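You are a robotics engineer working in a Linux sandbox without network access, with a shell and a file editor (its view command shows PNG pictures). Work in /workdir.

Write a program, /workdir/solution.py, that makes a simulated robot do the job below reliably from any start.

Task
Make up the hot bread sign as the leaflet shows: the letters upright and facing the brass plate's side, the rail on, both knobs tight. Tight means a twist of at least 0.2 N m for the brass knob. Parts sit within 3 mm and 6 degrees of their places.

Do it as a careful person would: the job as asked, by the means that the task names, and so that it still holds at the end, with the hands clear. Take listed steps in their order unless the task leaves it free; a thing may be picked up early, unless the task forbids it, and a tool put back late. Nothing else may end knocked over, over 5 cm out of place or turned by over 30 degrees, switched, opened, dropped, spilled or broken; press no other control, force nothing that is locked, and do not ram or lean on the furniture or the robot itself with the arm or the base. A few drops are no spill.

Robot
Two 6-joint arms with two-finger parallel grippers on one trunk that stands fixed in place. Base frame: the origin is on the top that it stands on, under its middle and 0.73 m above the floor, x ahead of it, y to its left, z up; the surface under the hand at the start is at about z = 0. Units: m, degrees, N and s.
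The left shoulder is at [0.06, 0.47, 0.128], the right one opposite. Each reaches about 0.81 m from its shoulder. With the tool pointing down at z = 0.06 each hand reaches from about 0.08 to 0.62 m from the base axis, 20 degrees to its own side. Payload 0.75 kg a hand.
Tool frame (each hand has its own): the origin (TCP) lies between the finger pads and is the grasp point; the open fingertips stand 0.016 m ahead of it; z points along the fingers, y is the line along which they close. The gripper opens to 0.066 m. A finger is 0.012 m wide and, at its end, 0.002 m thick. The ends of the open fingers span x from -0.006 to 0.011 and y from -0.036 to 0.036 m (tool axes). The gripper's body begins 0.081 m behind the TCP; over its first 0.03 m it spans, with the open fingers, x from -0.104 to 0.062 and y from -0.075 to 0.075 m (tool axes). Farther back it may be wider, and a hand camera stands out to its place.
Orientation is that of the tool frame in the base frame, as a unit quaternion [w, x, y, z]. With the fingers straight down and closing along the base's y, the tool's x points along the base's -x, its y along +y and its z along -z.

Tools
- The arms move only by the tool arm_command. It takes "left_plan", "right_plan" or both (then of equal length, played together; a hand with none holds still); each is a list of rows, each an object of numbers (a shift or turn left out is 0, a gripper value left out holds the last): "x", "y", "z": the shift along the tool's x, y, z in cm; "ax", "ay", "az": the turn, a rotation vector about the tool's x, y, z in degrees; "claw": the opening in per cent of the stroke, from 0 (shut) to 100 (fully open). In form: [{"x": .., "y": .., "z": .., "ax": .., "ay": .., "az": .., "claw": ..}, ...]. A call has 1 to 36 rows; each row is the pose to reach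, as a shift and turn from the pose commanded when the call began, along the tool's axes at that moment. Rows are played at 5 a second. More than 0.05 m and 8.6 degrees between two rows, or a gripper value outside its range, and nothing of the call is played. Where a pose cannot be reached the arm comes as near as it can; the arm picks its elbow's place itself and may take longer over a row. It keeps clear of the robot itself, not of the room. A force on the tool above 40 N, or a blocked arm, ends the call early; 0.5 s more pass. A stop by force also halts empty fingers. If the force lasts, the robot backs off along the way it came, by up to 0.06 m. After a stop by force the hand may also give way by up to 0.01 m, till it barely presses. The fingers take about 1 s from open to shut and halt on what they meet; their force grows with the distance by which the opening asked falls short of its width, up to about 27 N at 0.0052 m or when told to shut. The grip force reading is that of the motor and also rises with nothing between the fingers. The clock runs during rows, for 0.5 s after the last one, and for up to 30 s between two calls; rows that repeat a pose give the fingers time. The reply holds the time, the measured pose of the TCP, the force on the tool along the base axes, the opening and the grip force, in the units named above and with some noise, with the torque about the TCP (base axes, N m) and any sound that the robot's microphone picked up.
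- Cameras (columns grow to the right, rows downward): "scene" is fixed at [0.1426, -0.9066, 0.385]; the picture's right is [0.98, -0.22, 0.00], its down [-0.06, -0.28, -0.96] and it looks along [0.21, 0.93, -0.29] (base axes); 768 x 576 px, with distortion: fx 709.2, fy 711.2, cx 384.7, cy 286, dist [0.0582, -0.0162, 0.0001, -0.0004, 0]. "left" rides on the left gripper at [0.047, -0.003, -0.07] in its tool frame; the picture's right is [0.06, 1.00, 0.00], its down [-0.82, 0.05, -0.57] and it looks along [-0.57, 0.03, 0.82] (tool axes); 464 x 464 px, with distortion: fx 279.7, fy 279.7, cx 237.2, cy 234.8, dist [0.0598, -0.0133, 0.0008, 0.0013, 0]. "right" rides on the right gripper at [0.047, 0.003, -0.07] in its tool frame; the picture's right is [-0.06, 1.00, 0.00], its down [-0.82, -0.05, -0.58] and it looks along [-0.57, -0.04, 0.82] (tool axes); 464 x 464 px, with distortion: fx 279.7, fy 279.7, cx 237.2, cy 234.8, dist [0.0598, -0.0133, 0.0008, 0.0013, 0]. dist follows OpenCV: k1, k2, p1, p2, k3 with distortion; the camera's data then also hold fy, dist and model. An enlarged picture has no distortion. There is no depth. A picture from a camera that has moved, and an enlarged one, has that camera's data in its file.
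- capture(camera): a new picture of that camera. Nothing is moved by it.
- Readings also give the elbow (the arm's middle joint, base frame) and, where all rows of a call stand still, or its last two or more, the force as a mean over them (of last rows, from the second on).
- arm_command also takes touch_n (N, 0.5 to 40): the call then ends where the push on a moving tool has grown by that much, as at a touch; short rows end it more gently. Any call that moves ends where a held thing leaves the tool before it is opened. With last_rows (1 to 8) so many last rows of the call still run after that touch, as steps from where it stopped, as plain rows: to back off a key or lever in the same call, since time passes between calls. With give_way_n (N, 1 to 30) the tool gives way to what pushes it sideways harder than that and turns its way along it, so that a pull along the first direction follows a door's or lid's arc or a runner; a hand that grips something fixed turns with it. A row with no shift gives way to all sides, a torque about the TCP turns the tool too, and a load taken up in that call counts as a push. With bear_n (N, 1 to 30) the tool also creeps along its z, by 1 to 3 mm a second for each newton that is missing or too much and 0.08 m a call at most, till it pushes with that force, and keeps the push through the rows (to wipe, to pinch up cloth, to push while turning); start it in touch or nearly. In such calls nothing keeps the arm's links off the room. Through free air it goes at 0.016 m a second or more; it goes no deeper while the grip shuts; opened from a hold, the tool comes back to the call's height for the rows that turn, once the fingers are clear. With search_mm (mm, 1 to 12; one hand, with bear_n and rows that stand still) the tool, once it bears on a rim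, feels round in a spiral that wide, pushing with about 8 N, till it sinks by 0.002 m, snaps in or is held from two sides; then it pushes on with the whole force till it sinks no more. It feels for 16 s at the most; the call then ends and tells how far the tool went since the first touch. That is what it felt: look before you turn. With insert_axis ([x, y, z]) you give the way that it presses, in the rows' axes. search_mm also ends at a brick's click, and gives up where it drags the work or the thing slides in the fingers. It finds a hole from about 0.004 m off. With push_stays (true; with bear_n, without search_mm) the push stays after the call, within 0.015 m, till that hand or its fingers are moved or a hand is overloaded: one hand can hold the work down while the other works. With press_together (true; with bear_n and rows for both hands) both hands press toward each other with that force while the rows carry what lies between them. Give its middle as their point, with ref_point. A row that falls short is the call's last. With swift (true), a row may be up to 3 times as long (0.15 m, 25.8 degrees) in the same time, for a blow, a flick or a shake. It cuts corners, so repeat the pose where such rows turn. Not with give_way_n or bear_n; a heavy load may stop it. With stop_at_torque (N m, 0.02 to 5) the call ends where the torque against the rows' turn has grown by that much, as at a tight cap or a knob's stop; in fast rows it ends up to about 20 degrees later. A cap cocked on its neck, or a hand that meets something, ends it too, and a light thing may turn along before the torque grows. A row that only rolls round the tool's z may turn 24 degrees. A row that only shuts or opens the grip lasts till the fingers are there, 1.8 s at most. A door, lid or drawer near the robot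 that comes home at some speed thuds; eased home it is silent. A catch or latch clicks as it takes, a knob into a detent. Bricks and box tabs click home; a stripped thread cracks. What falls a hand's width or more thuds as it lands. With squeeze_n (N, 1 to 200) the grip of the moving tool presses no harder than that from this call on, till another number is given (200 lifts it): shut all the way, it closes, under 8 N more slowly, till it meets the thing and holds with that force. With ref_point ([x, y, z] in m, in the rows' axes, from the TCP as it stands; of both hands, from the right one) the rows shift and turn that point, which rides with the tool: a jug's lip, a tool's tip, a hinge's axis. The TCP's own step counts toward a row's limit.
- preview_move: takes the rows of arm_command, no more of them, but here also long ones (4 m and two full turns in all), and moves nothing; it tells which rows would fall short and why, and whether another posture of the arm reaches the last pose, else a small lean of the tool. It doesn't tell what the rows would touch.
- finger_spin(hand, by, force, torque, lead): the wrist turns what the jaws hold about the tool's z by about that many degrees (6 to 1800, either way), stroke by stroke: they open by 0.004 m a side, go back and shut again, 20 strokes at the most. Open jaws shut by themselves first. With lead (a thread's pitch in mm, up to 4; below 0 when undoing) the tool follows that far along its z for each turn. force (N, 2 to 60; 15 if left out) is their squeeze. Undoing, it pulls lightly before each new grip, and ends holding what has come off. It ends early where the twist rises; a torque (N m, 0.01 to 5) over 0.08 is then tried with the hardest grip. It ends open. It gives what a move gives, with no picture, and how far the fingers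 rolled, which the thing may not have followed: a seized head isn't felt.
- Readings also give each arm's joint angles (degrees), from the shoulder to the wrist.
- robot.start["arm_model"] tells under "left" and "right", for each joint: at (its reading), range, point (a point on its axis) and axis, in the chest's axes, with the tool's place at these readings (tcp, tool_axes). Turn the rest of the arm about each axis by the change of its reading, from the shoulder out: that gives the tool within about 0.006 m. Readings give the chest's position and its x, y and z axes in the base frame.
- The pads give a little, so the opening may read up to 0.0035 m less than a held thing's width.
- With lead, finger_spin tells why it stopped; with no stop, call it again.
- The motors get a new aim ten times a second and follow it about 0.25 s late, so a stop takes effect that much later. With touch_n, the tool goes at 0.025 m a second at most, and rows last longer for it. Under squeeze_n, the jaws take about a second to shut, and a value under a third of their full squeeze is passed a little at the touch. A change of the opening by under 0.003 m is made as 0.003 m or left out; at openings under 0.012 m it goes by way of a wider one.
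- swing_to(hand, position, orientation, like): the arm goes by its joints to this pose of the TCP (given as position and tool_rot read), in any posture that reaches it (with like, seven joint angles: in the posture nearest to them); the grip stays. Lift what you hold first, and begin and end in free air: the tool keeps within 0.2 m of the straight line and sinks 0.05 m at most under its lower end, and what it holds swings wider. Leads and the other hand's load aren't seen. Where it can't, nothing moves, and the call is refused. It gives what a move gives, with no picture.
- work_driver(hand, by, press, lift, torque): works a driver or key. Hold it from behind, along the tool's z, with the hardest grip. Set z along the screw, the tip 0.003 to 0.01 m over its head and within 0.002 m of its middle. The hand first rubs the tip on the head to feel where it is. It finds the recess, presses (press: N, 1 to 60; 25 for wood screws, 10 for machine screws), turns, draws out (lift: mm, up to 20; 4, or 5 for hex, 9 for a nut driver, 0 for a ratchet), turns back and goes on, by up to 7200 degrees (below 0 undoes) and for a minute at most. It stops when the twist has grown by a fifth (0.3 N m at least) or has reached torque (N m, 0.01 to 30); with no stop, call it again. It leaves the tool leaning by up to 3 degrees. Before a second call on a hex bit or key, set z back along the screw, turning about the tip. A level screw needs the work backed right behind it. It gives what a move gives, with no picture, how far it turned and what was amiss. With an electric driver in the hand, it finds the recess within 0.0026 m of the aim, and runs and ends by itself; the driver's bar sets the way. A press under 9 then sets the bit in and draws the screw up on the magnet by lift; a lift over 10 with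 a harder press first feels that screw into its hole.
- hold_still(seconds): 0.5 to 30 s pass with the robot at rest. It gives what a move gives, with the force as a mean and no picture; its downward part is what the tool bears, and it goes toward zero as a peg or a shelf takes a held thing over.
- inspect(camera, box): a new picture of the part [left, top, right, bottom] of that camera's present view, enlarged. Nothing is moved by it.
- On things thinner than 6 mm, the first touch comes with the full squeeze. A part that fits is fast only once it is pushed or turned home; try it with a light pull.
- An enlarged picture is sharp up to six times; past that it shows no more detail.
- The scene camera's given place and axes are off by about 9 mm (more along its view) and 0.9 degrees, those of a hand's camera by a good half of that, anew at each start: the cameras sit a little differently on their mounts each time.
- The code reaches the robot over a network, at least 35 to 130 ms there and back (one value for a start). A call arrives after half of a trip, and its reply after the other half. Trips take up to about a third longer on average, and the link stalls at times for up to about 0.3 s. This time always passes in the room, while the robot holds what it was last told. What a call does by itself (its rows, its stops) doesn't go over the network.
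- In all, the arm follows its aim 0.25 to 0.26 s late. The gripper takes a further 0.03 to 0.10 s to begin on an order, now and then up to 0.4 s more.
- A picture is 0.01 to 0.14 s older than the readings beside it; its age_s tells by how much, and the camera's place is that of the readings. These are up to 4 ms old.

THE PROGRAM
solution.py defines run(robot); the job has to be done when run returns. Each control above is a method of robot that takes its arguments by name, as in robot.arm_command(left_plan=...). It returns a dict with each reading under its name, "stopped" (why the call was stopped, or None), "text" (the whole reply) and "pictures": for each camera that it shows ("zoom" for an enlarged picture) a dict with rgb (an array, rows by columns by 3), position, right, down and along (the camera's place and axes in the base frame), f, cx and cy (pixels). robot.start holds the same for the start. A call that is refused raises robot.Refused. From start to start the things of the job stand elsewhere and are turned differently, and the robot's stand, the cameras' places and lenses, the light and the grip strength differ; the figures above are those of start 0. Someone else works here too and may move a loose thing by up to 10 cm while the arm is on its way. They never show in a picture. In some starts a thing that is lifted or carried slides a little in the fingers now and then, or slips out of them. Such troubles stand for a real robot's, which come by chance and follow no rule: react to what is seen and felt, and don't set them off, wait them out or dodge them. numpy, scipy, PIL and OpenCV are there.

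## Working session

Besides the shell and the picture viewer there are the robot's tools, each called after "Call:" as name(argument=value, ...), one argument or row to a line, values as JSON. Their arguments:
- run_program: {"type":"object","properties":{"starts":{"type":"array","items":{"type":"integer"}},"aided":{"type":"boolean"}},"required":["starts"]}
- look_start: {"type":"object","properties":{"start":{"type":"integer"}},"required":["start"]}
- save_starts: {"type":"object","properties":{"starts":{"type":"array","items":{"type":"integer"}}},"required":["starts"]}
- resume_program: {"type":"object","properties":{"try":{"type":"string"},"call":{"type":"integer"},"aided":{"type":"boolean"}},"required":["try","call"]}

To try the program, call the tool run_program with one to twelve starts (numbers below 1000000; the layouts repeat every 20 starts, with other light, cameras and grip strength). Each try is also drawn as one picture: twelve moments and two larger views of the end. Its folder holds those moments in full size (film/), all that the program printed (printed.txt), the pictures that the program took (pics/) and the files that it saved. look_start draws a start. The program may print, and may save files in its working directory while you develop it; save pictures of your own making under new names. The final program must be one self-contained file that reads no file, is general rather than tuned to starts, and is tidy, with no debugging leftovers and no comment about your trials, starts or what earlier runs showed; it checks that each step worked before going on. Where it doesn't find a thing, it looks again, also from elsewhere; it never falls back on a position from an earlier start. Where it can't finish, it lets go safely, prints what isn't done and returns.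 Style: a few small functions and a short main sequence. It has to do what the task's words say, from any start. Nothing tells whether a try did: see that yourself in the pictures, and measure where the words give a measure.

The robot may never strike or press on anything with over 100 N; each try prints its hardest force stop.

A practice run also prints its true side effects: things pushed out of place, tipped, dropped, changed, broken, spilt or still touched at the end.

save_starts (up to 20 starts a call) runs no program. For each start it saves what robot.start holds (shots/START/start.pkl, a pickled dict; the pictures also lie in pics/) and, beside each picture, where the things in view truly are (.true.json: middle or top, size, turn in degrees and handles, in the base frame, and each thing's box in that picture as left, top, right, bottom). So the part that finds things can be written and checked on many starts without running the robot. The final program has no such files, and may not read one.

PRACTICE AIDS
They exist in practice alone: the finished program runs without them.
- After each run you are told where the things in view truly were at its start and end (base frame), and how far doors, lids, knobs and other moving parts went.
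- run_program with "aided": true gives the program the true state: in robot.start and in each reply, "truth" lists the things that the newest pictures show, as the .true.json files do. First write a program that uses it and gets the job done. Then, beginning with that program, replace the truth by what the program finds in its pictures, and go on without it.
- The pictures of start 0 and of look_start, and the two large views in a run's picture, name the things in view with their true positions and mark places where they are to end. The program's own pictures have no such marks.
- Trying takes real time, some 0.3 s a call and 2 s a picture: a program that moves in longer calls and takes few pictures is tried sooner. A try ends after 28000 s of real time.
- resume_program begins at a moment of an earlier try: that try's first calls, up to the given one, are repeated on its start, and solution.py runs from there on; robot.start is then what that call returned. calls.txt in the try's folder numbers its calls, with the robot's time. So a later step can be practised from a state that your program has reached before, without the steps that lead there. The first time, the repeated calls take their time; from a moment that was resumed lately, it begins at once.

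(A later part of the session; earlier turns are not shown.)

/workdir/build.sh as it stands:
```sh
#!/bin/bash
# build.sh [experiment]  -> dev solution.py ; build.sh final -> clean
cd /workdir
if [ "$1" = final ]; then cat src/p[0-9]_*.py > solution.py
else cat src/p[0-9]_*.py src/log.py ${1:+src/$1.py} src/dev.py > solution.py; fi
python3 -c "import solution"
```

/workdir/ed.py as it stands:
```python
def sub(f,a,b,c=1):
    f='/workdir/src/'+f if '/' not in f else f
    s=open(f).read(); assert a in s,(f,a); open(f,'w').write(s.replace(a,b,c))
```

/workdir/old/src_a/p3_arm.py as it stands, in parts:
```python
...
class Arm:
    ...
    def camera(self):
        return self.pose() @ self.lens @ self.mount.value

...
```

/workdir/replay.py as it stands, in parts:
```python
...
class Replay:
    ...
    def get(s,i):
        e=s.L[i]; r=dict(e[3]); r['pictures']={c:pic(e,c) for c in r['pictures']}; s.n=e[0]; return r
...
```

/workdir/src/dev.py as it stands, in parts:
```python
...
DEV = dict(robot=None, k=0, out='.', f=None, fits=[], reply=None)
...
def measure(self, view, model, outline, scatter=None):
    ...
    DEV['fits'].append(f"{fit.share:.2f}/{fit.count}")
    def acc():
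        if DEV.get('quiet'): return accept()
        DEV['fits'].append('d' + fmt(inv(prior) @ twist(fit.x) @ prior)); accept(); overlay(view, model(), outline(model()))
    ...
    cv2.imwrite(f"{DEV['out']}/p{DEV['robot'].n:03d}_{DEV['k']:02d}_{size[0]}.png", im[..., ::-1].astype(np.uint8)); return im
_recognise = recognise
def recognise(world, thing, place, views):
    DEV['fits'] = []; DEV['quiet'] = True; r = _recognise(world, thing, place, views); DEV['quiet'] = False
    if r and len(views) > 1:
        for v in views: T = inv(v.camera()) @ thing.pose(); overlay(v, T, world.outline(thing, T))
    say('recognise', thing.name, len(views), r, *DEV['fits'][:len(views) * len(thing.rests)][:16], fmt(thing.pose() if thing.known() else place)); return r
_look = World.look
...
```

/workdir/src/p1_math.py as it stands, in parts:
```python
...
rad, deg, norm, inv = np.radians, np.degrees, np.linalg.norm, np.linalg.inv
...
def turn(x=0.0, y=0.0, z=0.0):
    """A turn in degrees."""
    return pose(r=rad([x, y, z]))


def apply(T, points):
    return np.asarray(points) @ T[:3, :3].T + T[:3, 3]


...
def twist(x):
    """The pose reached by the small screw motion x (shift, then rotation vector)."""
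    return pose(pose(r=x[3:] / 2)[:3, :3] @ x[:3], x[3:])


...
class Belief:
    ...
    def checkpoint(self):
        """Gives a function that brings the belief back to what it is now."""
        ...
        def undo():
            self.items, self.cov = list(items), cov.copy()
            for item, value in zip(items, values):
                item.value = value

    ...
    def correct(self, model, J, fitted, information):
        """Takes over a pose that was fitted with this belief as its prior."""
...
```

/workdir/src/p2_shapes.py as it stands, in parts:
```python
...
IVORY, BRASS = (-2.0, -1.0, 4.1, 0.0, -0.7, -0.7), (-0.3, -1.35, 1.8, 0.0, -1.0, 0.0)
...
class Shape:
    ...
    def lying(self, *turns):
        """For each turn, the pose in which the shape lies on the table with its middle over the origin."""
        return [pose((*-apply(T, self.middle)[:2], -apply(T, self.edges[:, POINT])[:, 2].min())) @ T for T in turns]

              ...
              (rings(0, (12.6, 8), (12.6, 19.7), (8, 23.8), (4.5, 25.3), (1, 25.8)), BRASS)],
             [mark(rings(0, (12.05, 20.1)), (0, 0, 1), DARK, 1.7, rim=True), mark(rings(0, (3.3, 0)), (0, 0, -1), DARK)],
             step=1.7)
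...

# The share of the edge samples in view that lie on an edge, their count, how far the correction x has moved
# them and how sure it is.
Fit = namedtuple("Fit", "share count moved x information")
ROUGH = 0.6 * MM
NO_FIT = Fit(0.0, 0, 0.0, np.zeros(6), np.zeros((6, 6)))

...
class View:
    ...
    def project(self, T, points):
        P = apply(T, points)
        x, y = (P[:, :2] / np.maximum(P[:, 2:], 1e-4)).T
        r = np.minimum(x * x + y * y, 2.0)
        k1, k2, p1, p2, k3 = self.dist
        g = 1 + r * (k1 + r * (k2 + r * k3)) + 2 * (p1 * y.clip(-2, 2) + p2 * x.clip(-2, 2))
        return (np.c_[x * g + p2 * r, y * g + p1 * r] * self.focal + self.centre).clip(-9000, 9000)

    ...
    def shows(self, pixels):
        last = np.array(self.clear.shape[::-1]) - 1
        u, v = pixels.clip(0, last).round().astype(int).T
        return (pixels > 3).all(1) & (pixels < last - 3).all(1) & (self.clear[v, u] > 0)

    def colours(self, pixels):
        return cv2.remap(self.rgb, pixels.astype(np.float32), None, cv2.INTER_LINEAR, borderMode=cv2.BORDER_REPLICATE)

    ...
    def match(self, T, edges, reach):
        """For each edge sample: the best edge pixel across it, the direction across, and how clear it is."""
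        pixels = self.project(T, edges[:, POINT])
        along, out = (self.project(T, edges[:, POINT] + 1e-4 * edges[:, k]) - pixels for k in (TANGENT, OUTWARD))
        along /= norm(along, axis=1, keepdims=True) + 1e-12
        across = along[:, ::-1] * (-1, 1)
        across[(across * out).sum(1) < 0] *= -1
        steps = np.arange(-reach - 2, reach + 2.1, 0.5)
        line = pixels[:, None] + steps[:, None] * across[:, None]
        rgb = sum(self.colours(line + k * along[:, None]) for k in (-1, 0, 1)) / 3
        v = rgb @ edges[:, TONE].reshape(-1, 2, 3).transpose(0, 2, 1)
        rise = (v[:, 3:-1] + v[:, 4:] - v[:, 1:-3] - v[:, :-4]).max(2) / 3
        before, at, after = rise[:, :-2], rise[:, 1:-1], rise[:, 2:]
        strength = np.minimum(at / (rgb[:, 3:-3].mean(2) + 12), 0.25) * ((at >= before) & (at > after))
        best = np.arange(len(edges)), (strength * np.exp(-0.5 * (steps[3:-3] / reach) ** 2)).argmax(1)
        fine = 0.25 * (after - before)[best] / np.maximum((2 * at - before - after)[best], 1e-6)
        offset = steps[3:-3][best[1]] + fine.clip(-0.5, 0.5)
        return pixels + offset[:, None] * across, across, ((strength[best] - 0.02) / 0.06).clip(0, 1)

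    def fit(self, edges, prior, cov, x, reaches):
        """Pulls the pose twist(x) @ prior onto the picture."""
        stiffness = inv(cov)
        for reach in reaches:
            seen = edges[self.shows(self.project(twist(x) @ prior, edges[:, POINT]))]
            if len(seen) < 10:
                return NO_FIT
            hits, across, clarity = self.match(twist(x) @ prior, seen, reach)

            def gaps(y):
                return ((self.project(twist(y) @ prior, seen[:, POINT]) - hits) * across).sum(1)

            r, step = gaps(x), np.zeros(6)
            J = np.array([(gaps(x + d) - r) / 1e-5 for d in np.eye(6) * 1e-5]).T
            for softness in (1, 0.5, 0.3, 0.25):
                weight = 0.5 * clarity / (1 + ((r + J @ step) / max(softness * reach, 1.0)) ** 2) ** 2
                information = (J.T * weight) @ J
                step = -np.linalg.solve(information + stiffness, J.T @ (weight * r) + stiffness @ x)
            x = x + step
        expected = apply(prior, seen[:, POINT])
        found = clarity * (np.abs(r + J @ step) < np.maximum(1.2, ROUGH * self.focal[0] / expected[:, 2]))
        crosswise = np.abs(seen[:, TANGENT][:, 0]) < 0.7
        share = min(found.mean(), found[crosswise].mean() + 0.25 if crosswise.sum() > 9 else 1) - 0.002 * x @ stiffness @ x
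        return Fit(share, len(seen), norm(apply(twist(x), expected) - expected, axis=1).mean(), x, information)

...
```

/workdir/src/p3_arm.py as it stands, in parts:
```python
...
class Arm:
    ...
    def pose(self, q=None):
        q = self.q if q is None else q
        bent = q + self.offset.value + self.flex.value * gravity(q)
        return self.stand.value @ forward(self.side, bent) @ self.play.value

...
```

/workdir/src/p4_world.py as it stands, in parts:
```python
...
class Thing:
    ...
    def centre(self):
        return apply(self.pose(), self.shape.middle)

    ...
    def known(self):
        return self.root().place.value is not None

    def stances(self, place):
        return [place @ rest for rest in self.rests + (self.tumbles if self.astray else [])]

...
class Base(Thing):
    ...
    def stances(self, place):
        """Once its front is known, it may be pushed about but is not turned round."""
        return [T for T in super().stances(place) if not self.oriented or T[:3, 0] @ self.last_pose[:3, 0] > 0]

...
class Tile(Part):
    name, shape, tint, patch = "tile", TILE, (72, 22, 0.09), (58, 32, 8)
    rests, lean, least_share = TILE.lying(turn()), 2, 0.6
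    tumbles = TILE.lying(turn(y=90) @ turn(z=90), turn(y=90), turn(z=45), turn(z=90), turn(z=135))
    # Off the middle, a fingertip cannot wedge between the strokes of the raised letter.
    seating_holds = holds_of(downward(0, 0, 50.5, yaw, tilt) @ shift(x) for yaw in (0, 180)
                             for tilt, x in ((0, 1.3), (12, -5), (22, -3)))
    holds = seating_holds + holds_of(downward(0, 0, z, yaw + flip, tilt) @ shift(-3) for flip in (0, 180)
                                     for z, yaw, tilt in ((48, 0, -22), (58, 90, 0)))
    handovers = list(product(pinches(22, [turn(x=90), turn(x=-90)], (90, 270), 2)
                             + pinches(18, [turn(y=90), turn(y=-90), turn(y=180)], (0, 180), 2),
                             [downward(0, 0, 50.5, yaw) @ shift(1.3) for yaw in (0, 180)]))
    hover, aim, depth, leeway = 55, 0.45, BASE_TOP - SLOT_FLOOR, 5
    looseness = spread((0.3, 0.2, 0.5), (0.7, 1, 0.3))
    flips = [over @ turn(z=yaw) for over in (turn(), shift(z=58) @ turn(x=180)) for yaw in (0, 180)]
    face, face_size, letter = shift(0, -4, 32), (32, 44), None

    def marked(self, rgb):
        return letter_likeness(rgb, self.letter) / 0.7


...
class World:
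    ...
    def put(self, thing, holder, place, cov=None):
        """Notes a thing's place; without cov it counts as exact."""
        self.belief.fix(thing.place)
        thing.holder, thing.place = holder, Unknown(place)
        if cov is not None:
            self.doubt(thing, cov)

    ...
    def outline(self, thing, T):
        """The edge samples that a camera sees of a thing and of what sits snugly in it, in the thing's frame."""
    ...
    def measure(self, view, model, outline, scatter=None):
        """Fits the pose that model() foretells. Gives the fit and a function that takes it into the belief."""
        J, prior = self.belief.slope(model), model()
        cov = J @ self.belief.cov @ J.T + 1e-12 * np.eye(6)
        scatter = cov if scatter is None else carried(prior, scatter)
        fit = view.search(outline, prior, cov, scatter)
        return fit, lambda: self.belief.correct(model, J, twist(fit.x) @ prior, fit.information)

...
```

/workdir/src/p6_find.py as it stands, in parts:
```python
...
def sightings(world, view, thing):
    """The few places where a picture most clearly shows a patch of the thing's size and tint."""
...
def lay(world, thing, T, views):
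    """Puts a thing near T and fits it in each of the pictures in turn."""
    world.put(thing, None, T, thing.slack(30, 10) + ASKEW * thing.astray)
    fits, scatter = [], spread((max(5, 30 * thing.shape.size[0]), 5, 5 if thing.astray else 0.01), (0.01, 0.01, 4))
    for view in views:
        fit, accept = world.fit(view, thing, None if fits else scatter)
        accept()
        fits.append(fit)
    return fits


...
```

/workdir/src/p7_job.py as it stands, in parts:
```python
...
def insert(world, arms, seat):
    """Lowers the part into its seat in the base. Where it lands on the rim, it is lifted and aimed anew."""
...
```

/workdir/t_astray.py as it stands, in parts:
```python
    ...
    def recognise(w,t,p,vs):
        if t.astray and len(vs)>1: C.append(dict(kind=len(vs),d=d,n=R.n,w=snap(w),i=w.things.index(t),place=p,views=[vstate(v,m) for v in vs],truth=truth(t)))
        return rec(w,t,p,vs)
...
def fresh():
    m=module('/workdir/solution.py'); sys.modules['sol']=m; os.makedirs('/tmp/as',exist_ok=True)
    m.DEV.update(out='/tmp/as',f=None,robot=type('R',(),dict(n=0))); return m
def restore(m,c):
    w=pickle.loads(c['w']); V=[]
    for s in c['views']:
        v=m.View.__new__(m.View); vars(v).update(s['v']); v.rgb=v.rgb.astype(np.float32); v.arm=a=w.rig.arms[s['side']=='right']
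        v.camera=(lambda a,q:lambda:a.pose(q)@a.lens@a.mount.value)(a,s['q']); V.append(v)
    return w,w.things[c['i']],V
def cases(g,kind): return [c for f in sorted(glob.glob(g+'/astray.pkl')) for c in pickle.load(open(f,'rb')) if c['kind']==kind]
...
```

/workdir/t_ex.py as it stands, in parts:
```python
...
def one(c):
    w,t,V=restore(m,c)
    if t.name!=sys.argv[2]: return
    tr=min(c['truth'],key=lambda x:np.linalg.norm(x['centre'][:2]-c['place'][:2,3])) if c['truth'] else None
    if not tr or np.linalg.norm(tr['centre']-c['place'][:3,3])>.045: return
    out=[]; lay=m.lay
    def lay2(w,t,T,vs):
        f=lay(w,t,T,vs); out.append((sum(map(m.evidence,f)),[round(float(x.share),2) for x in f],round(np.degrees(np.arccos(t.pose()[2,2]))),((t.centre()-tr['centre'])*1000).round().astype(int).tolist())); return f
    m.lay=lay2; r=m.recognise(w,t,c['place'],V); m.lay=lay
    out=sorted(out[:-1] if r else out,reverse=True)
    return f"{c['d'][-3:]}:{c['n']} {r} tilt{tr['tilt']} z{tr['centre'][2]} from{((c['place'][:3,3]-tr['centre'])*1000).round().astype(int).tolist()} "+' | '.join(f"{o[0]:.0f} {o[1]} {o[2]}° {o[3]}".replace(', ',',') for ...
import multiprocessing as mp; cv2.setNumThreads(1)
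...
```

View /workdir/pics/m.png

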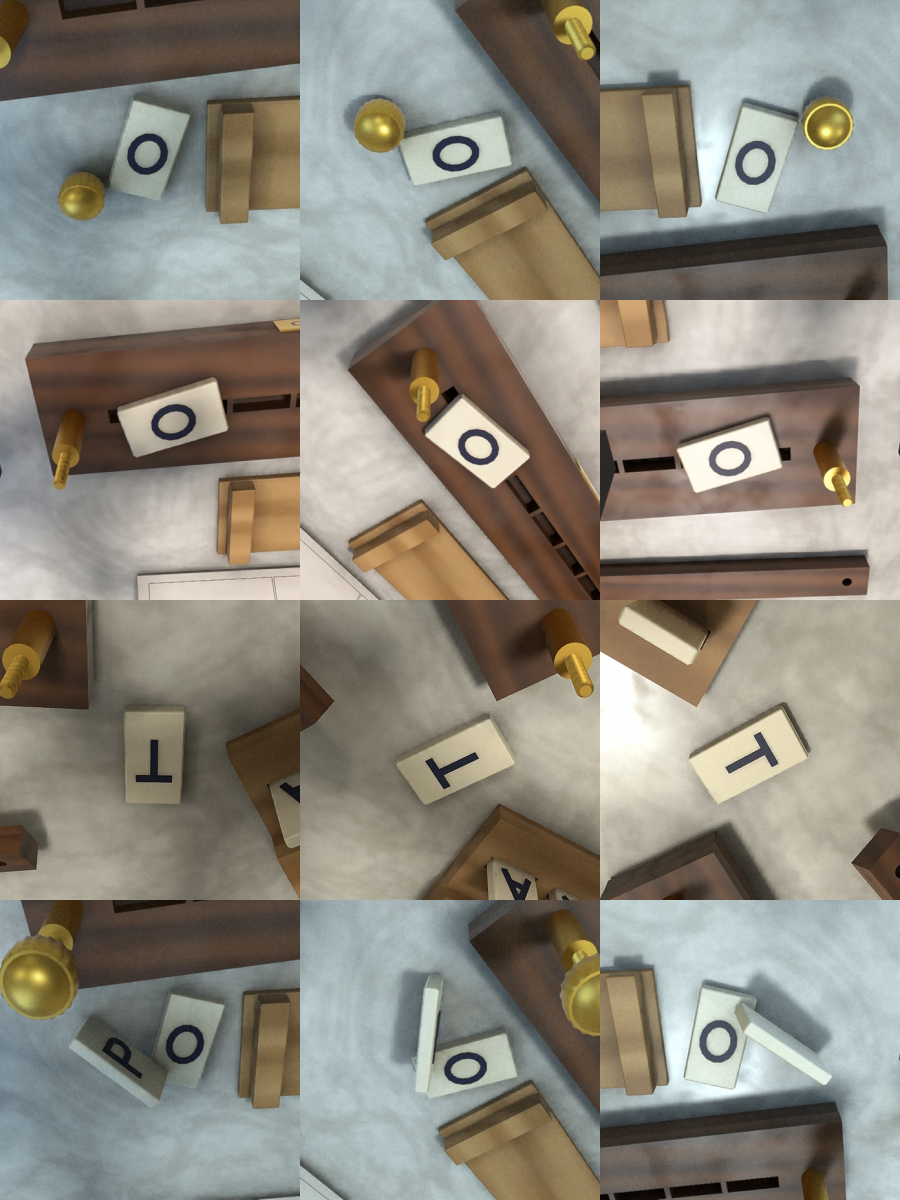

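```bash
cd /workdir && cat > t_ex2.py <<'E'
from t_astray import *
import warnings,time; warnings.simplefilter('ignore')
m=fresh(); m.DEV['quiet']=True
K=float(sys.argv[3]); ROT=int(sys.argv[4])
if len(sys.argv)>5: exec(sys.argv[5],vars(m))
def one(c):
    w,t,V=restore(m,c)
    if t.name!=sys.argv[2]: return
    tr=min(c['truth'],key=lambda x:np.linalg.norm(x['centre'][:2]-c['place'][:2,3])) if c['truth'] else None
    if not tr or np.linalg.norm(tr['centre']-c['place'][:3,3])>.045: return
    for v in V:
        n=round(464/K); k=464/n
        v.rgb=cv2.resize(v.rgb,(n,n),interpolation=cv2.INTER_AREA); v.clear=cv2.resize(v.clear,(n,n)); v.focal=v.focal/k; v.centre=(v.centre+.5)/k-.5
    cen=m.apply(t.last_pose,t.shape.middle); out=[]; undo=w.belief.checkpoint(); P=c['place'].copy(); P[2,3]=0; t0=time.time()
    for T in t.stances(P):
        T=m.pose((0,0,max(0,cen[2]-m.apply(T,t.shape.middle)[2])))@T
        for k in range(ROT):
            f=m.lay(w,t,T,V[k:]+V[:k]); out.append((sum((x.share-.5)*x.count for x in f),[round(float(x.share),2) for x in f],round(np.degrees(np.arccos(t.pose()[2,2]))),((t.centre()-tr['centre'])*1000).round().astype(int).tolist()))
            undo(); w.put(t,None,None)
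    out.sort(reverse=True); o2=[o for o in out if abs(o[2]-out[0][2])>20][:1]
    return f"{c['d'][-3:]}:{c['n']} tilt{tr['tilt']} from{((cen-tr['centre'])*1000).round().astype(int).tolist()} "+' | '.join(f"{o[0]:.0f} {o[1]} {o[2]}° {o[3]}".replace(', ',',') for o in out[:1]+o2)+f' {time.time()-t0:.0f}s'
import multiprocessing as mp; cv2.setNumThreads(1)
with mp.Pool(2) as p:
    for r in p.imap(one,cases(sys.argv[1],3)):
        if r: print(r)
E
export OMP_NUM_THREADS=1 OPENBLAS_NUM_THREADS=1; python t_ex2.py 'runs/028_*' tile 2 1 | cut -d'|' -f1; echo; python t_ex2.py 'runs/028_*' tile 2 3
```

```text
128:130 tilt90 from[-1, 2, -11] 82 [1.0,0.78,0.58] 95° [-2,1,-2] 
128:159 tilt90 from[-1, 2, -10] 31 [0.98,0.28,0.56] 86° [0,-4,-12] 
129:474 tilt122 from[9, 2, 16] -0 [0.73,0.28,0.46] 65° [1,-18,-23] 
129:511 tilt122 from[3, 6, 1] 71 [0.99,0.6,0.75] 59° [3,-1,0] 
131:349 tilt90 from[0, 12, -5] 120 [1.0,0.99,0.9] 90° [2,0,0] 
131:388 tilt90 from[2, 0, -2] 116 [1.0,0.99,0.9] 90° [2,0,-1] 
132:139 tilt90 from[11, -8, 18] -10 [0.55,0.52,0.31] 22° [21,1,6] 
132:170 tilt90 from[5, -12, 26] -27 [0.73,0.34,0.14] 11° [-11,-6,24] 
133:145 tilt90 from[1, -1, -8] -17 [1.0,0.24,0.01] 88° [11,-2,-15] 
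133:184 tilt90 from[1, -2, -9] 1 [0.0,0.51,0.0] 15° [-47,51,-2] 
133:298 tilt1 from[7, 12, -18] 46 [0.7,0.58,0.69] 2° [0,0,10] 
137:178 tilt0 from[-3, -2, -2] 120 [0.98,0.94,0.96] 0° [-2,-2,0] 
137:323 tilt90 from[2, -7, -12] 82 [1.0,0.94,0.83] 90° [-3,-2,0] 
137:358 tilt90 from[-4, -2, 0] 122 [1.0,0.98,0.85] 90° [-2,-3,-1] 
138:135 tilt90 from[7, 5, -7] 72 [0.96,0.46,0.85] 85° [5,2,-4] 
138:166 tilt90 from[8, 6, -16] 77 [0.99,0.51,0.82] 85° [6,2,-4] 
138:318 tilt100 from[1, 20, -4] 93 [1.0,0.9,0.87] 100° [4,3,0] 
138:349 tilt100 from[8, 12, 3] 41 [0.9,0.5,0.53] 101° [3,6,-4] 

128:130 tilt90 from[-1, 2, -11] 118 [0.99,0.93,0.83] 89° [-4,2,-4] | -15 [0.7,0.41,0.25] 17° [-9,11,27] 4s
128:159 tilt90 from[-1, 2, -10] 115 [1.0,0.93,0.77] 91° [-2,4,-1] | 0 [0.0,0.74,0.22] 37° [-9,9,-20] 6s
129:474 tilt122 from[9, 2, 16] -0 [0.73,0.28,0.46] 65° [1,-18,-23] | -11 [0.78,0.41,0.14] 103° [5,18,-15] 5s
129:511 tilt122 from[3, 6, 1] 127 [0.98,0.98,0.99] 58° [4,1,-1] | 1 [0.87,0.23,0.32] 25° [17,-10,-14] 5s
131:349 tilt90 from[0, 12, -5] 120 [1.0,0.99,0.9] 90° [2,0,0] | 32 [0.0,0.81,0.66] 60° [13,49,-27] 5s
131:388 tilt90 from[2, 0, -2] 116 [1.0,0.99,0.9] 90° [2,0,-1] | 26 [0.73,0.56,0.62] 1° [-1,12,-13] 5s
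132:139 tilt90 from[11, -8, 18] 90 [0.99,0.99,0.83] 90° [0,5,-3] | -3 [0.77,0.22,0.36] 24° [0,-12,-4] 5s
132:170 tilt90 from[5, -12, 26] -14 [0.58,0.31,0.37] 9° [0,-13,8] | -38 [0.47,0.37,0.18] 54° [2,-14,8] 4s
133:145 tilt90 from[1, -1, -8] 111 [1.0,0.82,0.95] 95° [0,-1,-2] | 23 [0.74,0.69,0.37] 50° [1,3,-13] 5s
133:184 tilt90 from[1, -2, -9] 115 [0.98,0.94,0.95] 90° [-1,-2,-4] | 12 [0.74,0.27,0.6] 40° [-1,-5,-2] 5s
133:298 tilt1 from[7, 12, -18] 51 [0.98,0.68,0.37] 5° [-1,-1,-9] | 18 [0.68,0.0,0.0] 45° [95,34,-67] 4s
137:178 tilt0 from[-3, -2, -2] 120 [0.98,0.94,0.96] 0° [-2,-2,0] | 41 [0.84,0.56,0.59] 58° [-7,8,-12] 3s
137:323 tilt90 from[2, -7, -12] 105 [1.0,0.98,1.0] 90° [-3,-2,0] | 11 [0.6,0.78,0.0] 16° [-15,-104,40] 7s
137:358 tilt90 from[-4, -2, 0] 122 [0.98,0.85,1.0] 90° [-2,-2,-1] | -8 [0.9,0.28,0.18] 39° [-6,-8,-10] 5s
138:135 tilt90 from[7, 5, -7] 104 [0.99,0.96,0.69] 89° [3,3,-2] | -11 [0.76,0.3,0.32] 30° [4,9,11] 5s
138:166 tilt90 from[8, 6, -16] 86 [0.94,0.59,0.94] 87° [4,3,-2] | -3 [0.79,0.39,0.27] 11° [-20,9,-30] 5s
138:318 tilt100 from[1, 20, -4] 93 [1.0,0.9,0.87] 100° [4,3,0] | 4 [0.72,0.55,0.28] 13° [5,34,-9] 4s
138:349 tilt100 from[8, 12, 3] 132 [0.93,0.96,0.95] 100° [5,2,-1] | 8 [0.97,0.34,0.29] 73° [13,19,-22] 5s
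```

```bash
cd /workdir && export OMP_NUM_THREADS=1 OPENBLAS_NUM_THREADS=1; T='_c=Belief.correct
Belief.correct=lambda s,m,J,f,i:_c(s,m,J,f,i*TR)'; python t_ex2.py 'runs/028_*' tile 1 1 "TR=.02
$T" | cut -d'|' -f1 > /tmp/a; python t_ex2.py 'runs/028_*' tile 1 3 "TR=.02
$T" | cut -d'|' -f1 | cut -d']' -f2- > /tmp/b; python t_ex2.py 'runs/028_*' tile 1 3 | cut -d'|' -f1 | cut -d']' -f2- > /tmp/c; paste /tmp/a /tmp/b /tmp/c
```

```text
128:130 tilt90 from[-1, 2, -11] 133 [1.0,0.93,0.97] 90° [-3,2,-2] 	 133 [1.0,0.93,0.97] 90° [-3,2,-2] 	 131 [0.98,0.96,0.96] 90° [-3,2,-1] 
128:159 tilt90 from[-1, 2, -10] 133 [1.0,0.99,0.92] 90° [-3,2,-1] 	 137 [0.98,0.99,0.99] 90° [-3,2,-1] 	 132 [1.0,0.98,0.92] 90° [-3,2,-2] 
129:474 tilt122 from[9, 2, 16] 11 [0.56,0.67,0.41] 69° [6,9,-6] 	 95 [0.61,0.96,0.91] 57° [3,2,1] 	 -2 [0.82,0.22,0.35] 26° [15,-8,-13] 
129:511 tilt122 from[3, 6, 1] 123 [0.95,0.98,0.98] 58° [3,1,-1] 	 123 [0.95,0.98,0.98] 58° [3,1,-1] 	 67 [0.95,0.62,0.73] 59° [2,1,0] 
131:349 tilt90 from[0, 12, -5] 117 [1.0,1.0,0.84] 91° [2,0,-1] 	 117 [1.0,1.0,0.84] 91° [2,0,-1] 	 115 [1.0,1.0,0.82] 90° [2,0,0] 
131:388 tilt90 from[2, 0, -2] 112 [1.0,1.0,0.85] 91° [2,0,-1] 	 112 [1.0,1.0,0.85] 91° [2,0,-1] 	 107 [1.0,0.8,1.0] 90° [2,0,0] 
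132:139 tilt90 from[11, -8, 18] 14 [0.6,0.74,0.3] 102° [-4,-14,26] 	 112 [1.0,0.93,0.99] 90° [1,5,-1] 	 124 [1.0,0.86,1.0] 90° [2,6,-1] 
132:170 tilt90 from[5, -12, 26] -12 [0.49,0.73,0.17] 19° [-7,-20,28] 	 -7 [0.53,0.38,0.45] 12° [12,1,-14] 	 -22 [0.57,0.32,0.17] 17° [7,-16,2] 
133:145 tilt90 from[1, -1, -8] 136 [1.0,1.0,0.99] 92° [0,-2,-1] 	 136 [1.0,1.0,0.99] 92° [0,-2,-1] 	 134 [1.0,0.99,1.0] 91° [0,-2,0] 
133:184 tilt90 from[1, -2, -9] 124 [1.0,0.99,0.95] 94° [0,-1,-3] 	 130 [1.0,0.99,0.99] 89° [0,-2,-3] 	 130 [1.0,1.0,0.98] 91° [0,-2,-2] 
133:298 tilt1 from[7, 12, -18] 144 [1.0,0.99,0.99] 1° [-1,0,-2] 	 144 [1.0,0.99,0.99] 1° [-1,0,-2] 	 145 [1.0,0.99,0.99] 1° [-1,0,-1] 
137:178 tilt0 from[-3, -2, -2] 128 [1.0,0.99,0.99] 0° [-2,-2,-1] 	 128 [1.0,0.99,0.99] 0° [-2,-2,-1] 	 128 [1.0,0.98,0.99] 0° [-2,-2,0] 
137:323 tilt90 from[2, -7, -12] 109 [1.0,0.92,0.99] 90° [-3,-3,0] 	 114 [0.98,1.0,1.0] 91° [-2,-2,0] 	 113 [0.98,1.0,0.99] 90° [-3,-2,0] 
137:358 tilt90 from[-4, -2, 0] 135 [1.0,1.0,0.99] 90° [-3,-3,-1] 	 136 [1.0,0.99,1.0] 90° [-2,-3,-1] 	 136 [1.0,0.99,1.0] 90° [-2,-3,-1] 
138:135 tilt90 from[7, 5, -7] 126 [0.99,0.99,0.94] 89° [4,3,0] 	 126 [0.99,0.99,0.94] 89° [4,3,0] 	 102 [0.97,0.88,0.77] 90° [3,3,-1] 
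138:166 tilt90 from[8, 6, -16] 125 [0.99,0.99,0.93] 89° [4,4,0] 	 129 [0.97,0.96,0.99] 89° [4,3,-3] 	 129 [0.98,0.95,0.97] 90° [3,4,-2] 
138:318 tilt100 from[1, 20, -4] 73 [0.71,0.78,0.76] 100° [2,3,-8] 	 73 [0.71,0.78,0.76] 100° [2,3,-8] 	 12 [0.71,0.56,0.36] 101° [6,6,-12] 
138:349 tilt100 from[8, 12, 3] 108 [0.83,0.84,0.94] 100° [4,2,-1] 	 108 [0.83,0.84,0.94] 100° [4,2,-1] 	 26 [0.83,0.45,0.48] 100° [5,4,-11] 
```

```bash
cd /workdir && cat ed.py && python - <<'E'
from ed import sub
sub('p4_world.py','''return fit, lambda: self.belief.correct(model, J, twist(fit.x) @ prior, fit.information)''','''return fit, lambda trust=1: self.belief.correct(model, J, twist(fit.x) @ prior, trust * fit.information)''')
sub('p6_find.py','''    """Puts a thing near T and fits it in each of the pictures in turn."""''','''    """Puts a thing near T and fits it in each picture in turn: twice and warily, where it may lie anyhow."""''')
sub('p6_find.py','''    for view in views:
        fit, accept = world.fit(view, thing, None if fits else scatter)
        accept()
        fits.append(fit)
    return fits
''','''    for view in views * (1 + thing.astray):
        fit, accept = world.fit(view, thing, None if fits else scatter)
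        accept(0.02 if thing.astray else 1)
        fits.append(fit)
    return fits[-len(views):]
''')
sub('p4_world.py','TILE.lying(turn()), 2, 0.6','TILE.lying(turn()), 2, 0.86')
sub('p2_shapes.py','(3.3, 0)','(3.6, 0)')
sub('dev.py','''    def acc():
        if DEV.get('quiet'): return accept()''','''    def acc(*a):
        if DEV.get('quiet'): return accept(*a)''')
sub('dev.py','''*DEV['fits'][:len(views) * len(thing.rests)][:16]''','''*max(DEV['laid'])[1]''')
sub('dev.py','''    DEV['fits'] = []; DEV['quiet'] = True;''','''    DEV['laid'] = []; DEV['quiet'] = True;''')
sub('dev.py','''_recognise = recognise
''','''_lay = lay
def lay(*a):
    f = _lay(*a); DEV.setdefault('laid', []).append((sum((x.share - .5) * x.count for x in f), [f'{x.share:.2f}/{x.count}' for x in f])); return f
_recognise = recognise
''')
E
./build.sh; cat > t_sp.py <<'E'
from t_astray import *
import warnings,time; warnings.simplefilter('ignore')
m=fresh(); m.DEV['quiet']=True
if len(sys.argv)>3: exec(sys.argv[3],vars(m))
def one(c):
    w,t,V=restore(m,c)
    if t.name!=sys.argv[2] or c['d'].endswith('129') and t.name=='knob' and c['n']>330: return
    T=[x for x in c['truth'] if not any(o is not t and o.name==t.name and o.known() and np.linalg.norm(o.centre()-x['centre'])<.016 for o in w.things)]
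    if not T: return
    tr=T[0]; tag=f"{c['d'][-3:]}:{c['n']} t{tr['tilt']} z{tr['centre'][2]*1000:.0f}"
    if c['kind']==1:
        v=V[0]
        if not v.shows(v.project(m.inv(v.camera()),[tr['centre']]))[0]: return
        out=[]
        for p in [t.last_pose]+m.sightings(w,v,t):
            r=m.recognise(w,t,p,V); out.append(f"{np.linalg.norm((p[:3,3]-tr['centre'])[:2 if out else 3])*1000:.0f}{'+' if r else '-'}{max(m.DEV['laid'])[1][0]}")
        return tag+' S '+' '.join(out)
    r=m.recognise(w,t,c['place'],V)
    if max(m.DEV['laid'])[1][0]=='0.00/0': return
    return tag+f"    from{np.linalg.norm(c['place'][:3,3]-tr['centre'])*1000:.0f} {r} "+' '.join(max(m.DEV['laid'])[1])+(f" {((t.centre()-tr['centre'])*1000).round().astype(int).tolist()} {np.degrees(np.arccos(t.pose()[2,2])):.0f}°" if t.known() else '')
import multiprocessing as mp; cv2.setNumThreads(1)
with mp.Pool(2) as p:
    for r in p.imap(one,sorted(cases(sys.argv[1],1)+cases(sys.argv[1],2),key=lambda c:(c['d'],c['n']))):
        if r: print(r)
E
export OMP_NUM_THREADS=1 OPENBLAS_NUM_THREADS=1; time python t_sp.py 'runs/028_*' tile
```

```text
def sub(f,a,b,c=1):
    f='/workdir/src/'+f if '/' not in f else f
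    s=open(f).read(); assert a in s,(f,a); open(f,'w').write(s.replace(a,b,c))
128:115 t90 z5 S 146+0.84/98 8+1.00/94
128:118 t90 z5    from146 False 0.59/99 0.89/98
128:118 t90 z5    from9 True 0.99/94 0.99/94 [-2, 2, -13] 91°
128:144 t90 z5 S 31+1.00/94 2+1.00/94
128:147 t90 z5    from31 True 0.99/94 0.97/97 [-2, 0, -14] 94°
128:331 t0 z57 S 89-0.64/98
128:334 t0 z57    from89 False 0.63/98 0.45/99
128:337 t0 z57 S 89+0.96/98 30+0.97/58
128:340 t0 z57    from89 False 0.83/71 0.66/94
128:366 t0 z57 S 113+0.79/98 19+0.99/58
128:369 t0 z57    from113 False 0.78/98 0.82/100
129:147 t1 z57 S 90-0.63/97 37+0.98/66 740+0.82/98 693-0.64/98
129:152 t1 z57    from90 False 0.72/100 0.64/99
129:182 t1 z57 S 115+0.89/98 753-0.67/98 693+0.79/98 41+0.88/70
129:187 t1 z57    from115 False 0.74/100 0.85/99
129:453 t122 z18 S 149-0.59/99 10+0.93/98 126+0.87/98 756+0.80/98
129:458 t122 z18    from21 True 0.99/68 0.85/73 [6, 3, 0] 58°
129:490 t122 z18 S 17+0.93/98 10+0.93/98 122+0.85/76 738-0.67/98
129:495 t122 z18    from17 True 0.92/100 0.98/100 [2, 3, -2] 55°
131:334 t90 z32 S 163-0.75/100 9+1.00/85 613+0.76/98 787-1.00/28
131:337 t90 z32    from33 True 0.85/98 0.96/98 [0, 6, 22] 16°
131:373 t90 z32 S 30+1.00/72 7+0.92/89
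131:376 t90 z32    from30 True 1.00/98 1.00/65 [2, 1, -3] 89°
132:124 t90 z33 S 116-0.72/98 23+1.00/38 791+0.85/98 883+0.86/98
132:127 t90 z33    from116 False 0.70/100 0.58/98
132:127 t90 z33    from35 False 0.75/62 0.91/62
132:155 t90 z33 S 26+0.95/74 18+0.89/65
132:158 t90 z33    from26 False 0.67/89 0.75/84
133:130 t90 z5 S 143-0.56/96 4+1.00/94
133:133 t90 z5    from143 False 0.53/100 0.81/98
133:133 t90 z5    from6 True 0.98/86 1.00/94 [0, -3, -9] 92°
133:169 t90 z5 S 31+1.00/97 4+1.00/97 206-0.77/65
133:172 t90 z5    from31 True 1.00/97 0.99/94 [3, -2, -7] 90°
133:283 t1 z29 S 108+0.86/100 14+0.89/77 707+0.97/98 757-0.69/98
133:286 t1 z29    from108 False 0.67/100 0.46/99
133:286 t1 z29    from30 True 0.93/98 0.94/98 [1, -1, -3] 2°
135:120 t90 z5 S 176-0.74/98 6+1.00/94 374+0.77/100 938-0.73/98
135:123 t90 z5    from176 False 0.40/98 0.70/98
135:151 t90 z5 S 191+0.82/98 6+0.96/94 220-0.88/68 883-0.76/98
135:156 t90 z5    from191 False 0.75/100 0.74/100
135:260 t90 z16 S 151+0.81/98 7+0.97/98 221+0.98/94
135:263 t90 z16    from151 False 0.80/98 0.62/98
135:291 t90 z16 S 123+0.84/92 219+1.00/94 6+1.00/98 924-0.49/99
135:294 t90 z16    from123 False 0.78/86 0.76/74
137:126 t0 z57 S 79+0.85/98
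137:129 t0 z57    from79 False 0.74/98 0.77/98
137:157 t0 z57 S 66+0.84/98
137:160 t0 z57    from66 True 0.77/98 0.87/98 [12, 7, 83] 4°
137:163 t0 z57 S 66-0.71/98 22+1.00/57
137:166 t0 z57    from66 False 0.61/98 0.59/99
137:166 t0 z57    from62 True 0.99/76 1.00/98 [-2, -1, -2] 0°
137:304 t90 z33 S 139+0.79/98 17+0.79/78 825-0.00/0 313+0.97/56
137:307 t90 z33    from139 False 0.42/99 0.65/98
137:307 t90 z33    from35 True 1.00/86 1.00/55 [-2, -5, -9] 92°
137:337 t90 z33 S 38+1.00/58 19+1.00/62 573+0.82/98
137:342 t90 z33    from38 True 0.90/89 0.98/93 [-4, -3, 0] 91°
138:120 t90 z5 S 146-0.56/100 2+0.99/97 550-0.73/75 663+0.87/99
138:123 t90 z5    from5 True 0.99/97 0.98/86 [5, 6, -8] 87°
138:151 t90 z5 S 35+1.00/94 2+1.00/94 358-0.61/98 181-0.73/98
138:154 t90 z5    from35 True 0.99/94 0.93/84 [7, 7, -14] 90°
138:303 t100 z21 S 150+0.79/98 355+0.80/98 39+0.84/98 379-0.67/41
138:306 t100 z21    from150 False 0.78/98 0.63/99
138:306 t100 z21    from44 False 0.84/99 0.79/100
138:334 t100 z21 S 42+0.94/92 39+0.95/94 371-0.64/94 277-0.68/46
138:337 t100 z21    from42 False 0.74/98 0.93/98
real	1m5.811s
user	2m7.096s
sys	0m0.595s
```

```bash
cd /workdir && cat > /tmp/t1.py <<'E'
import sys; sys.path.insert(0,'/workdir')
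from t_astray import *
import warnings,time; warnings.simplefilter('ignore')
m=fresh(); m.DEV['quiet']=True
def prof(v,T,E,off=0,K=(-1,0,1)):
    px=v.project(T,E[:,:3]); ok=v.shows(px); E=E[ok]; px=px[ok]
    al,out=(v.project(T,E[:,:3]+1e-4*E[:,k])-px for k in (m.TANGENT,m.OUTWARD)); al/=np.linalg.norm(al,axis=1,keepdims=True)+1e-12
    ac=al[:,::-1]*(-1,1); ac[(ac*out).sum(1)<0]*=-1
    st=np.arange(-2,2.1,.5)+off; line=px[:,None]+st[:,None]*ac[:,None]
    rgb=sum(v.colours(line+k*al[:,None]) for k in K)/len(K); V=rgb@E[:,m.TONE].reshape(-1,2,3).transpose(0,2,1)
    rise=(V[:,3:-1]+V[:,4:]-V[:,1:-3]-V[:,:-4])/3
    return rise.max(1)/(rgb[:,4].mean(1)+12)[:,None]
for c in cases('runs/028_*',2):
    if (c['d'][-3:],c['n']) not in [('128',147),('129',495),('131',376),('133',172),('137',342),('138',154)]: continue
    w,t,V=restore(m,c)
    if not m.recognise(w,t,c['place'],V): continue
    for v in V:
        f,acc=w.fit(v,t); acc(.02)
        T=m.inv(v.camera())@t.pose(); E=w.outline(t,T)
        a,b=prof(v,T,E),prof(v,T,E,14); P=lambda x:(np.percentile(x,[20,50,80])*100).round().astype(int)
        hp=v.rgb-cv2.GaussianBlur(v.rgb,(0,0),3); d1=v.rgb[:,1:]-v.rgb[:,:-1]; d3=v.rgb[:,3:]-v.rgb[:,:-3]; tone=np.array(m.IVORY[:3])
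        print(c['d'][-3:],'chroma',P(a[:,0]),P(b[:,0]),'luma',P(a[:,1]),P(b[:,1]),'max',P(a.max(1)),'noise d1,d3',np.median(abs(d1@tone)).round(1),np.median(abs(d3@tone)).round(1),np.median(abs(d3[...,1])),int(v.rgb.mean()))
E
export OMP_NUM_THREADS=1 OPENBLAS_NUM_THREADS=1; python /tmp/t1.py
```

```text
128 chroma [ 3  6 11] [0 1 2] luma [25 35 39] [0 1 4] max [25 35 39] noise d1,d3 4.0 5.5 3.0 95
128 chroma [ 5  9 17] [0 1 2] luma [19 31 62] [0 2 4] max [19 31 62] noise d1,d3 4.1 5.9 3.0 98
129 chroma [-8 -2  4] [0 1 4] luma [14 28 32] [0 1 3] max [14 28 32] noise d1,d3 4.3 7.0 4.0 115
129 chroma [-3  7 25] [-1  1  2] luma [15 28 63] [-1  1  3] max [22 30 65] noise d1,d3 3.3 5.7 3.0 110
131 chroma [-15 -10   1] [0 2 3] luma [18 31 53] [-1  0  4] max [18 31 53] noise d1,d3 2.6 4.1 3.0 118
131 chroma [-15  -6   4] [2 4 7] luma [20 36 43] [-5 -2  3] max [20 36 43] noise d1,d3 3.0 4.1 2.0 109
133 chroma [-1  4  8] [-2  1  2] luma [20 38 63] [0 1 6] max [20 38 63] noise d1,d3 3.2 5.1 3.0 107
133 chroma [ 2  6 10] [0 2 3] luma [28 42 67] [0 1 3] max [28 42 67] noise d1,d3 3.3 5.5 3.0 114
137 chroma [-22   0   3] [-1  1 10] luma [11 30 62] [-3  1  2] max [12 32 64] noise d1,d3 2.2 4.0 2.0 99
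137 chroma [-18  -9   2] [0 3 6] luma [41 66 95] [-1  1  5] max [41 66 95] noise d1,d3 5.5 8.8 5.0 123
138 chroma [-7 -3  2] [-4  2  6] luma [18 27 37] [ 0  2 16] max [18 27 37] noise d1,d3 5.3 8.3 4.0 128
138 chroma [-2  3 24] [-6  1  4] luma [-3  8 16] [-2  1 20] max [10 17 30] noise d1,d3 5.3 8.4 4.0 117
```

```bash
cd /workdir && export OMP_NUM_THREADS=1 OPENBLAS_NUM_THREADS=1; G='runs/023_start11[039],runs/023_start12[147]'; time python events.py $G | grep "^tile\|^rack\|home tile"; python events.py $G 'TILE.edges[:,15:]*=.5' | grep "^tile\|^rack\|home tile"
```

```text
rack      n66 miss0 wide0 cnt350 sh 0.8 0.86 0.96 mm 0.8 1.6 7.4 121:538 113:293
rack_     n54 miss0 wide0 cnt236 sh 0.81 0.86 0.92 mm 0.5 0.9 1.6 121:540 113:347
tile      n21 miss0 wide0 cnt98 sh 0.75 0.86 0.92 mm 1.5 2.2 2.5 113:315 110:97
tileH     n31 miss0 wide0 cnt70 sh 0.77 0.86 0.95 mm 0.7 0.9 2.4 110:135 127:525
tileH_    n257 miss0 wide12 cnt70 sh 0.72 0.88 0.94 mm 0.3 0.8 4.6 113:192 127:530
tileS_    n54 miss0 wide1 cnt64 sh 0.79 0.91 0.98 mm 0.6 0.9 1.3 119:326 121:620
tile_     n42 miss0 wide0 cnt98 sh 0.78 0.89 0.96 mm 1.0 1.7 2.4 121:288 127:404
home tile 54 [ 0.09 -0.24  0.4 ] [0.48 0.42 0.72] [1.32 1.03 2.31]
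rack      n66 miss0 wide0 cnt350 sh 0.74 0.8 0.9 mm 0.7 1.6 7.4 121:538 113:293
rack_     n54 miss0 wide0 cnt236 sh 0.73 0.79 0.87 mm 0.5 0.9 1.6 121:540 113:347
tile      n21 miss0 wide0 cnt98 sh 0.58 0.61 0.81 mm 1.2 2.1 2.3 113:315 113:423
tileH     n31 miss0 wide0 cnt71 sh 0.66 0.78 0.9 mm 0.7 1.0 2.4 110:135 127:525
tileH_    n257 miss2 wide9 cnt70 sh 0.51 0.79 0.9 mm 0.3 0.8 4.7 113:192 121:605
tileS_    n54 miss0 wide1 cnt64 sh 0.78 0.88 0.98 mm 0.6 0.9 1.3 119:326 121:620
tile_     n42 miss0 wide1 cnt98 sh 0.68 0.76 0.86 mm 1.0 1.7 2.4 110:99 127:404
home tile 54 [ 0.13 -0.26  0.49] [0.48 0.45 0.8 ] [1.3  1.06 2.27]
real	1m35.496s
user	3m0.389s
sys	0m2.111s
```

```bash
cd /workdir && python - <<'E'
from ed import sub
sub('p2_shapes.py','''# The share of the edge samples in view that lie on an edge, their count, how far the correction x has moved
# them and how sure it is.
Fit = namedtuple("Fit", "share count moved x information")''','''# The share of the edge samples in view that lie on an edge, their count, their mean contrast, how far the
# correction x has moved them and how sure it is.
Fit = namedtuple("Fit", "share count contrast moved x information")''')
sub('p2_shapes.py','Fit(0.0, 0, 0.0,','Fit(0.0, 0, 0.0, 0.0,')
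sub('p2_shapes.py','the direction across, and how clear it is.','the direction across, and its contrast.')
sub('p2_shapes.py','across, ((strength[best] - 0.02) / 0.06).clip(0, 1)','across, strength[best]')
sub('p2_shapes.py','''            hits, across, clarity = self.match(twist(x) @ prior, seen, reach)
''','''            hits, across, contrast = self.match(twist(x) @ prior, seen, reach)
            clarity = ((contrast - 0.02) / 0.06).clip(0, 1)
''')
sub('p2_shapes.py','''        return Fit(share, len(seen), norm(apply(twist(x), expected) - expected, axis=1).mean(), x, information)''','''        moved = norm(apply(twist(x), expected) - expected, axis=1).mean()
        return Fit(share, len(seen), (found * contrast).mean(), moved, x, information)''')
sub('dev.py',"[f'{x.share:.2f}/{x.count}' for x in f]","[f'{x.share:.2f}/{x.count}/{x.contrast * 100:.0f}' for x in f]")
sub('dev.py',"sum((x.share - .5) * x.count for x in f)","sum((x.contrast - .08) * x.count for x in f)")
E
./build.sh; export OMP_NUM_THREADS=1 OPENBLAS_NUM_THREADS=1; sed -i "s#=='0.00/0'#=='0.00/0/0'#" t_sp.py; python t_sp.py 'runs/028_*' tile | sed 's/ t[0-9]* z[0-9]*//' | cut -c1-100 | paste - - | column -t -s$'\t' | sed 's/   */  /g'
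```

```text
bash: column: command not found
```

```bash
cd /workdir && export OMP_NUM_THREADS=1 OPENBLAS_NUM_THREADS=1; python t_sp.py 'runs/028_*' tile > /tmp/a; grep " S " /tmp/a | tr ' ' '\n' | grep / | python -c "
import sys,re
R=[re.match(r'(\d+)[+-](.*)/(.*)/(.*)',l).groups() for l in sys.stdin]
print('near',sorted(int(r[3]) for r in R if int(r[0])<45)); print('far',sorted(int(r[3]) for r in R if int(r[0])>=45))"; grep from /tmp/a | sed 's/   */ /' | awk '{print $1,$4,$6,$7,$11}' | paste - -
```

```text
near [16, 17, 17, 17, 17, 18, 19, 19, 20, 20, 20, 20, 20, 21, 21, 22, 22, 22, 22, 22, 22, 23, 23, 23, 23, 24, 24, 24, 24, 24, 25, 25, 25, 25]
far [0, 4, 9, 10, 10, 11, 11, 11, 12, 12, 13, 13, 13, 13, 14, 14, 14, 15, 15, 15, 15, 15, 16, 16, 16, 16, 16, 16, 16, 16, 17, 17, 17, 17, 17, 17, 17, 17, 18, 18, 19, 19, 19, 19, 19, 19, 19, 20, 20, 21, 21, 21, 22, 25]
128:118 from146 0.59/99/12 0.89/98/22 	128:118 from9 0.99/94/24 0.99/94/23 91°
128:147 from31 0.99/94/24 0.97/97/21 94°	128:334 from89 0.36/97/8 0.69/99/16 
128:340 from89 0.83/71/20 0.66/94/13 	128:369 from113 0.78/98/12 0.82/100/15 
129:152 from90 0.72/100/16 0.64/99/13 	129:187 from115 0.74/100/17 0.85/99/19 
129:458 from21 0.92/83/21 0.61/97/13 58°	129:495 from17 0.92/100/20 0.98/100/23 55°
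131:337 from33 0.85/98/21 0.96/98/22 16°	131:376 from30 1.00/98/24 1.00/65/22 89°
132:127 from116 0.70/100/16 0.58/98/14 	132:127 from35 0.75/62/18 0.91/62/23 
132:158 from26 0.67/89/16 0.75/84/19 	133:133 from143 0.53/100/11 0.81/98/18 
133:133 from6 0.98/86/24 1.00/94/24 92°	133:172 from31 1.00/97/23 0.99/94/24 90°
133:286 from108 0.67/100/9 0.46/99/7 	133:286 from30 0.93/98/18 0.94/98/21 2°
135:123 from176 0.68/99/15 0.34/97/8 	135:156 from191 0.75/100/16 0.74/100/16 
135:263 from151 0.80/98/16 0.62/98/13 	135:294 from123 0.78/86/19 0.76/74/20 
137:129 from79 0.74/98/16 0.77/98/15 	137:160 from66 0.68/98/14 0.83/98/18 4°
137:166 from66 0.62/98/16 0.52/100/10 	137:166 from62 0.99/76/25 1.00/98/25 0°
137:307 from139 0.65/98/16 0.39/100/6 	137:307 from35 1.00/86/24 1.00/55/24 92°
137:342 from38 0.89/100/19 0.98/84/24 91°	138:123 from5 0.99/97/21 0.98/86/21 87°
138:154 from35 0.95/94/21 0.96/83/21 90°	138:306 from150 0.78/98/18 0.63/99/14 
138:306 from44 0.83/98/20 0.75/99/17 	138:337 from42 0.84/98/19 0.73/98/16 
```

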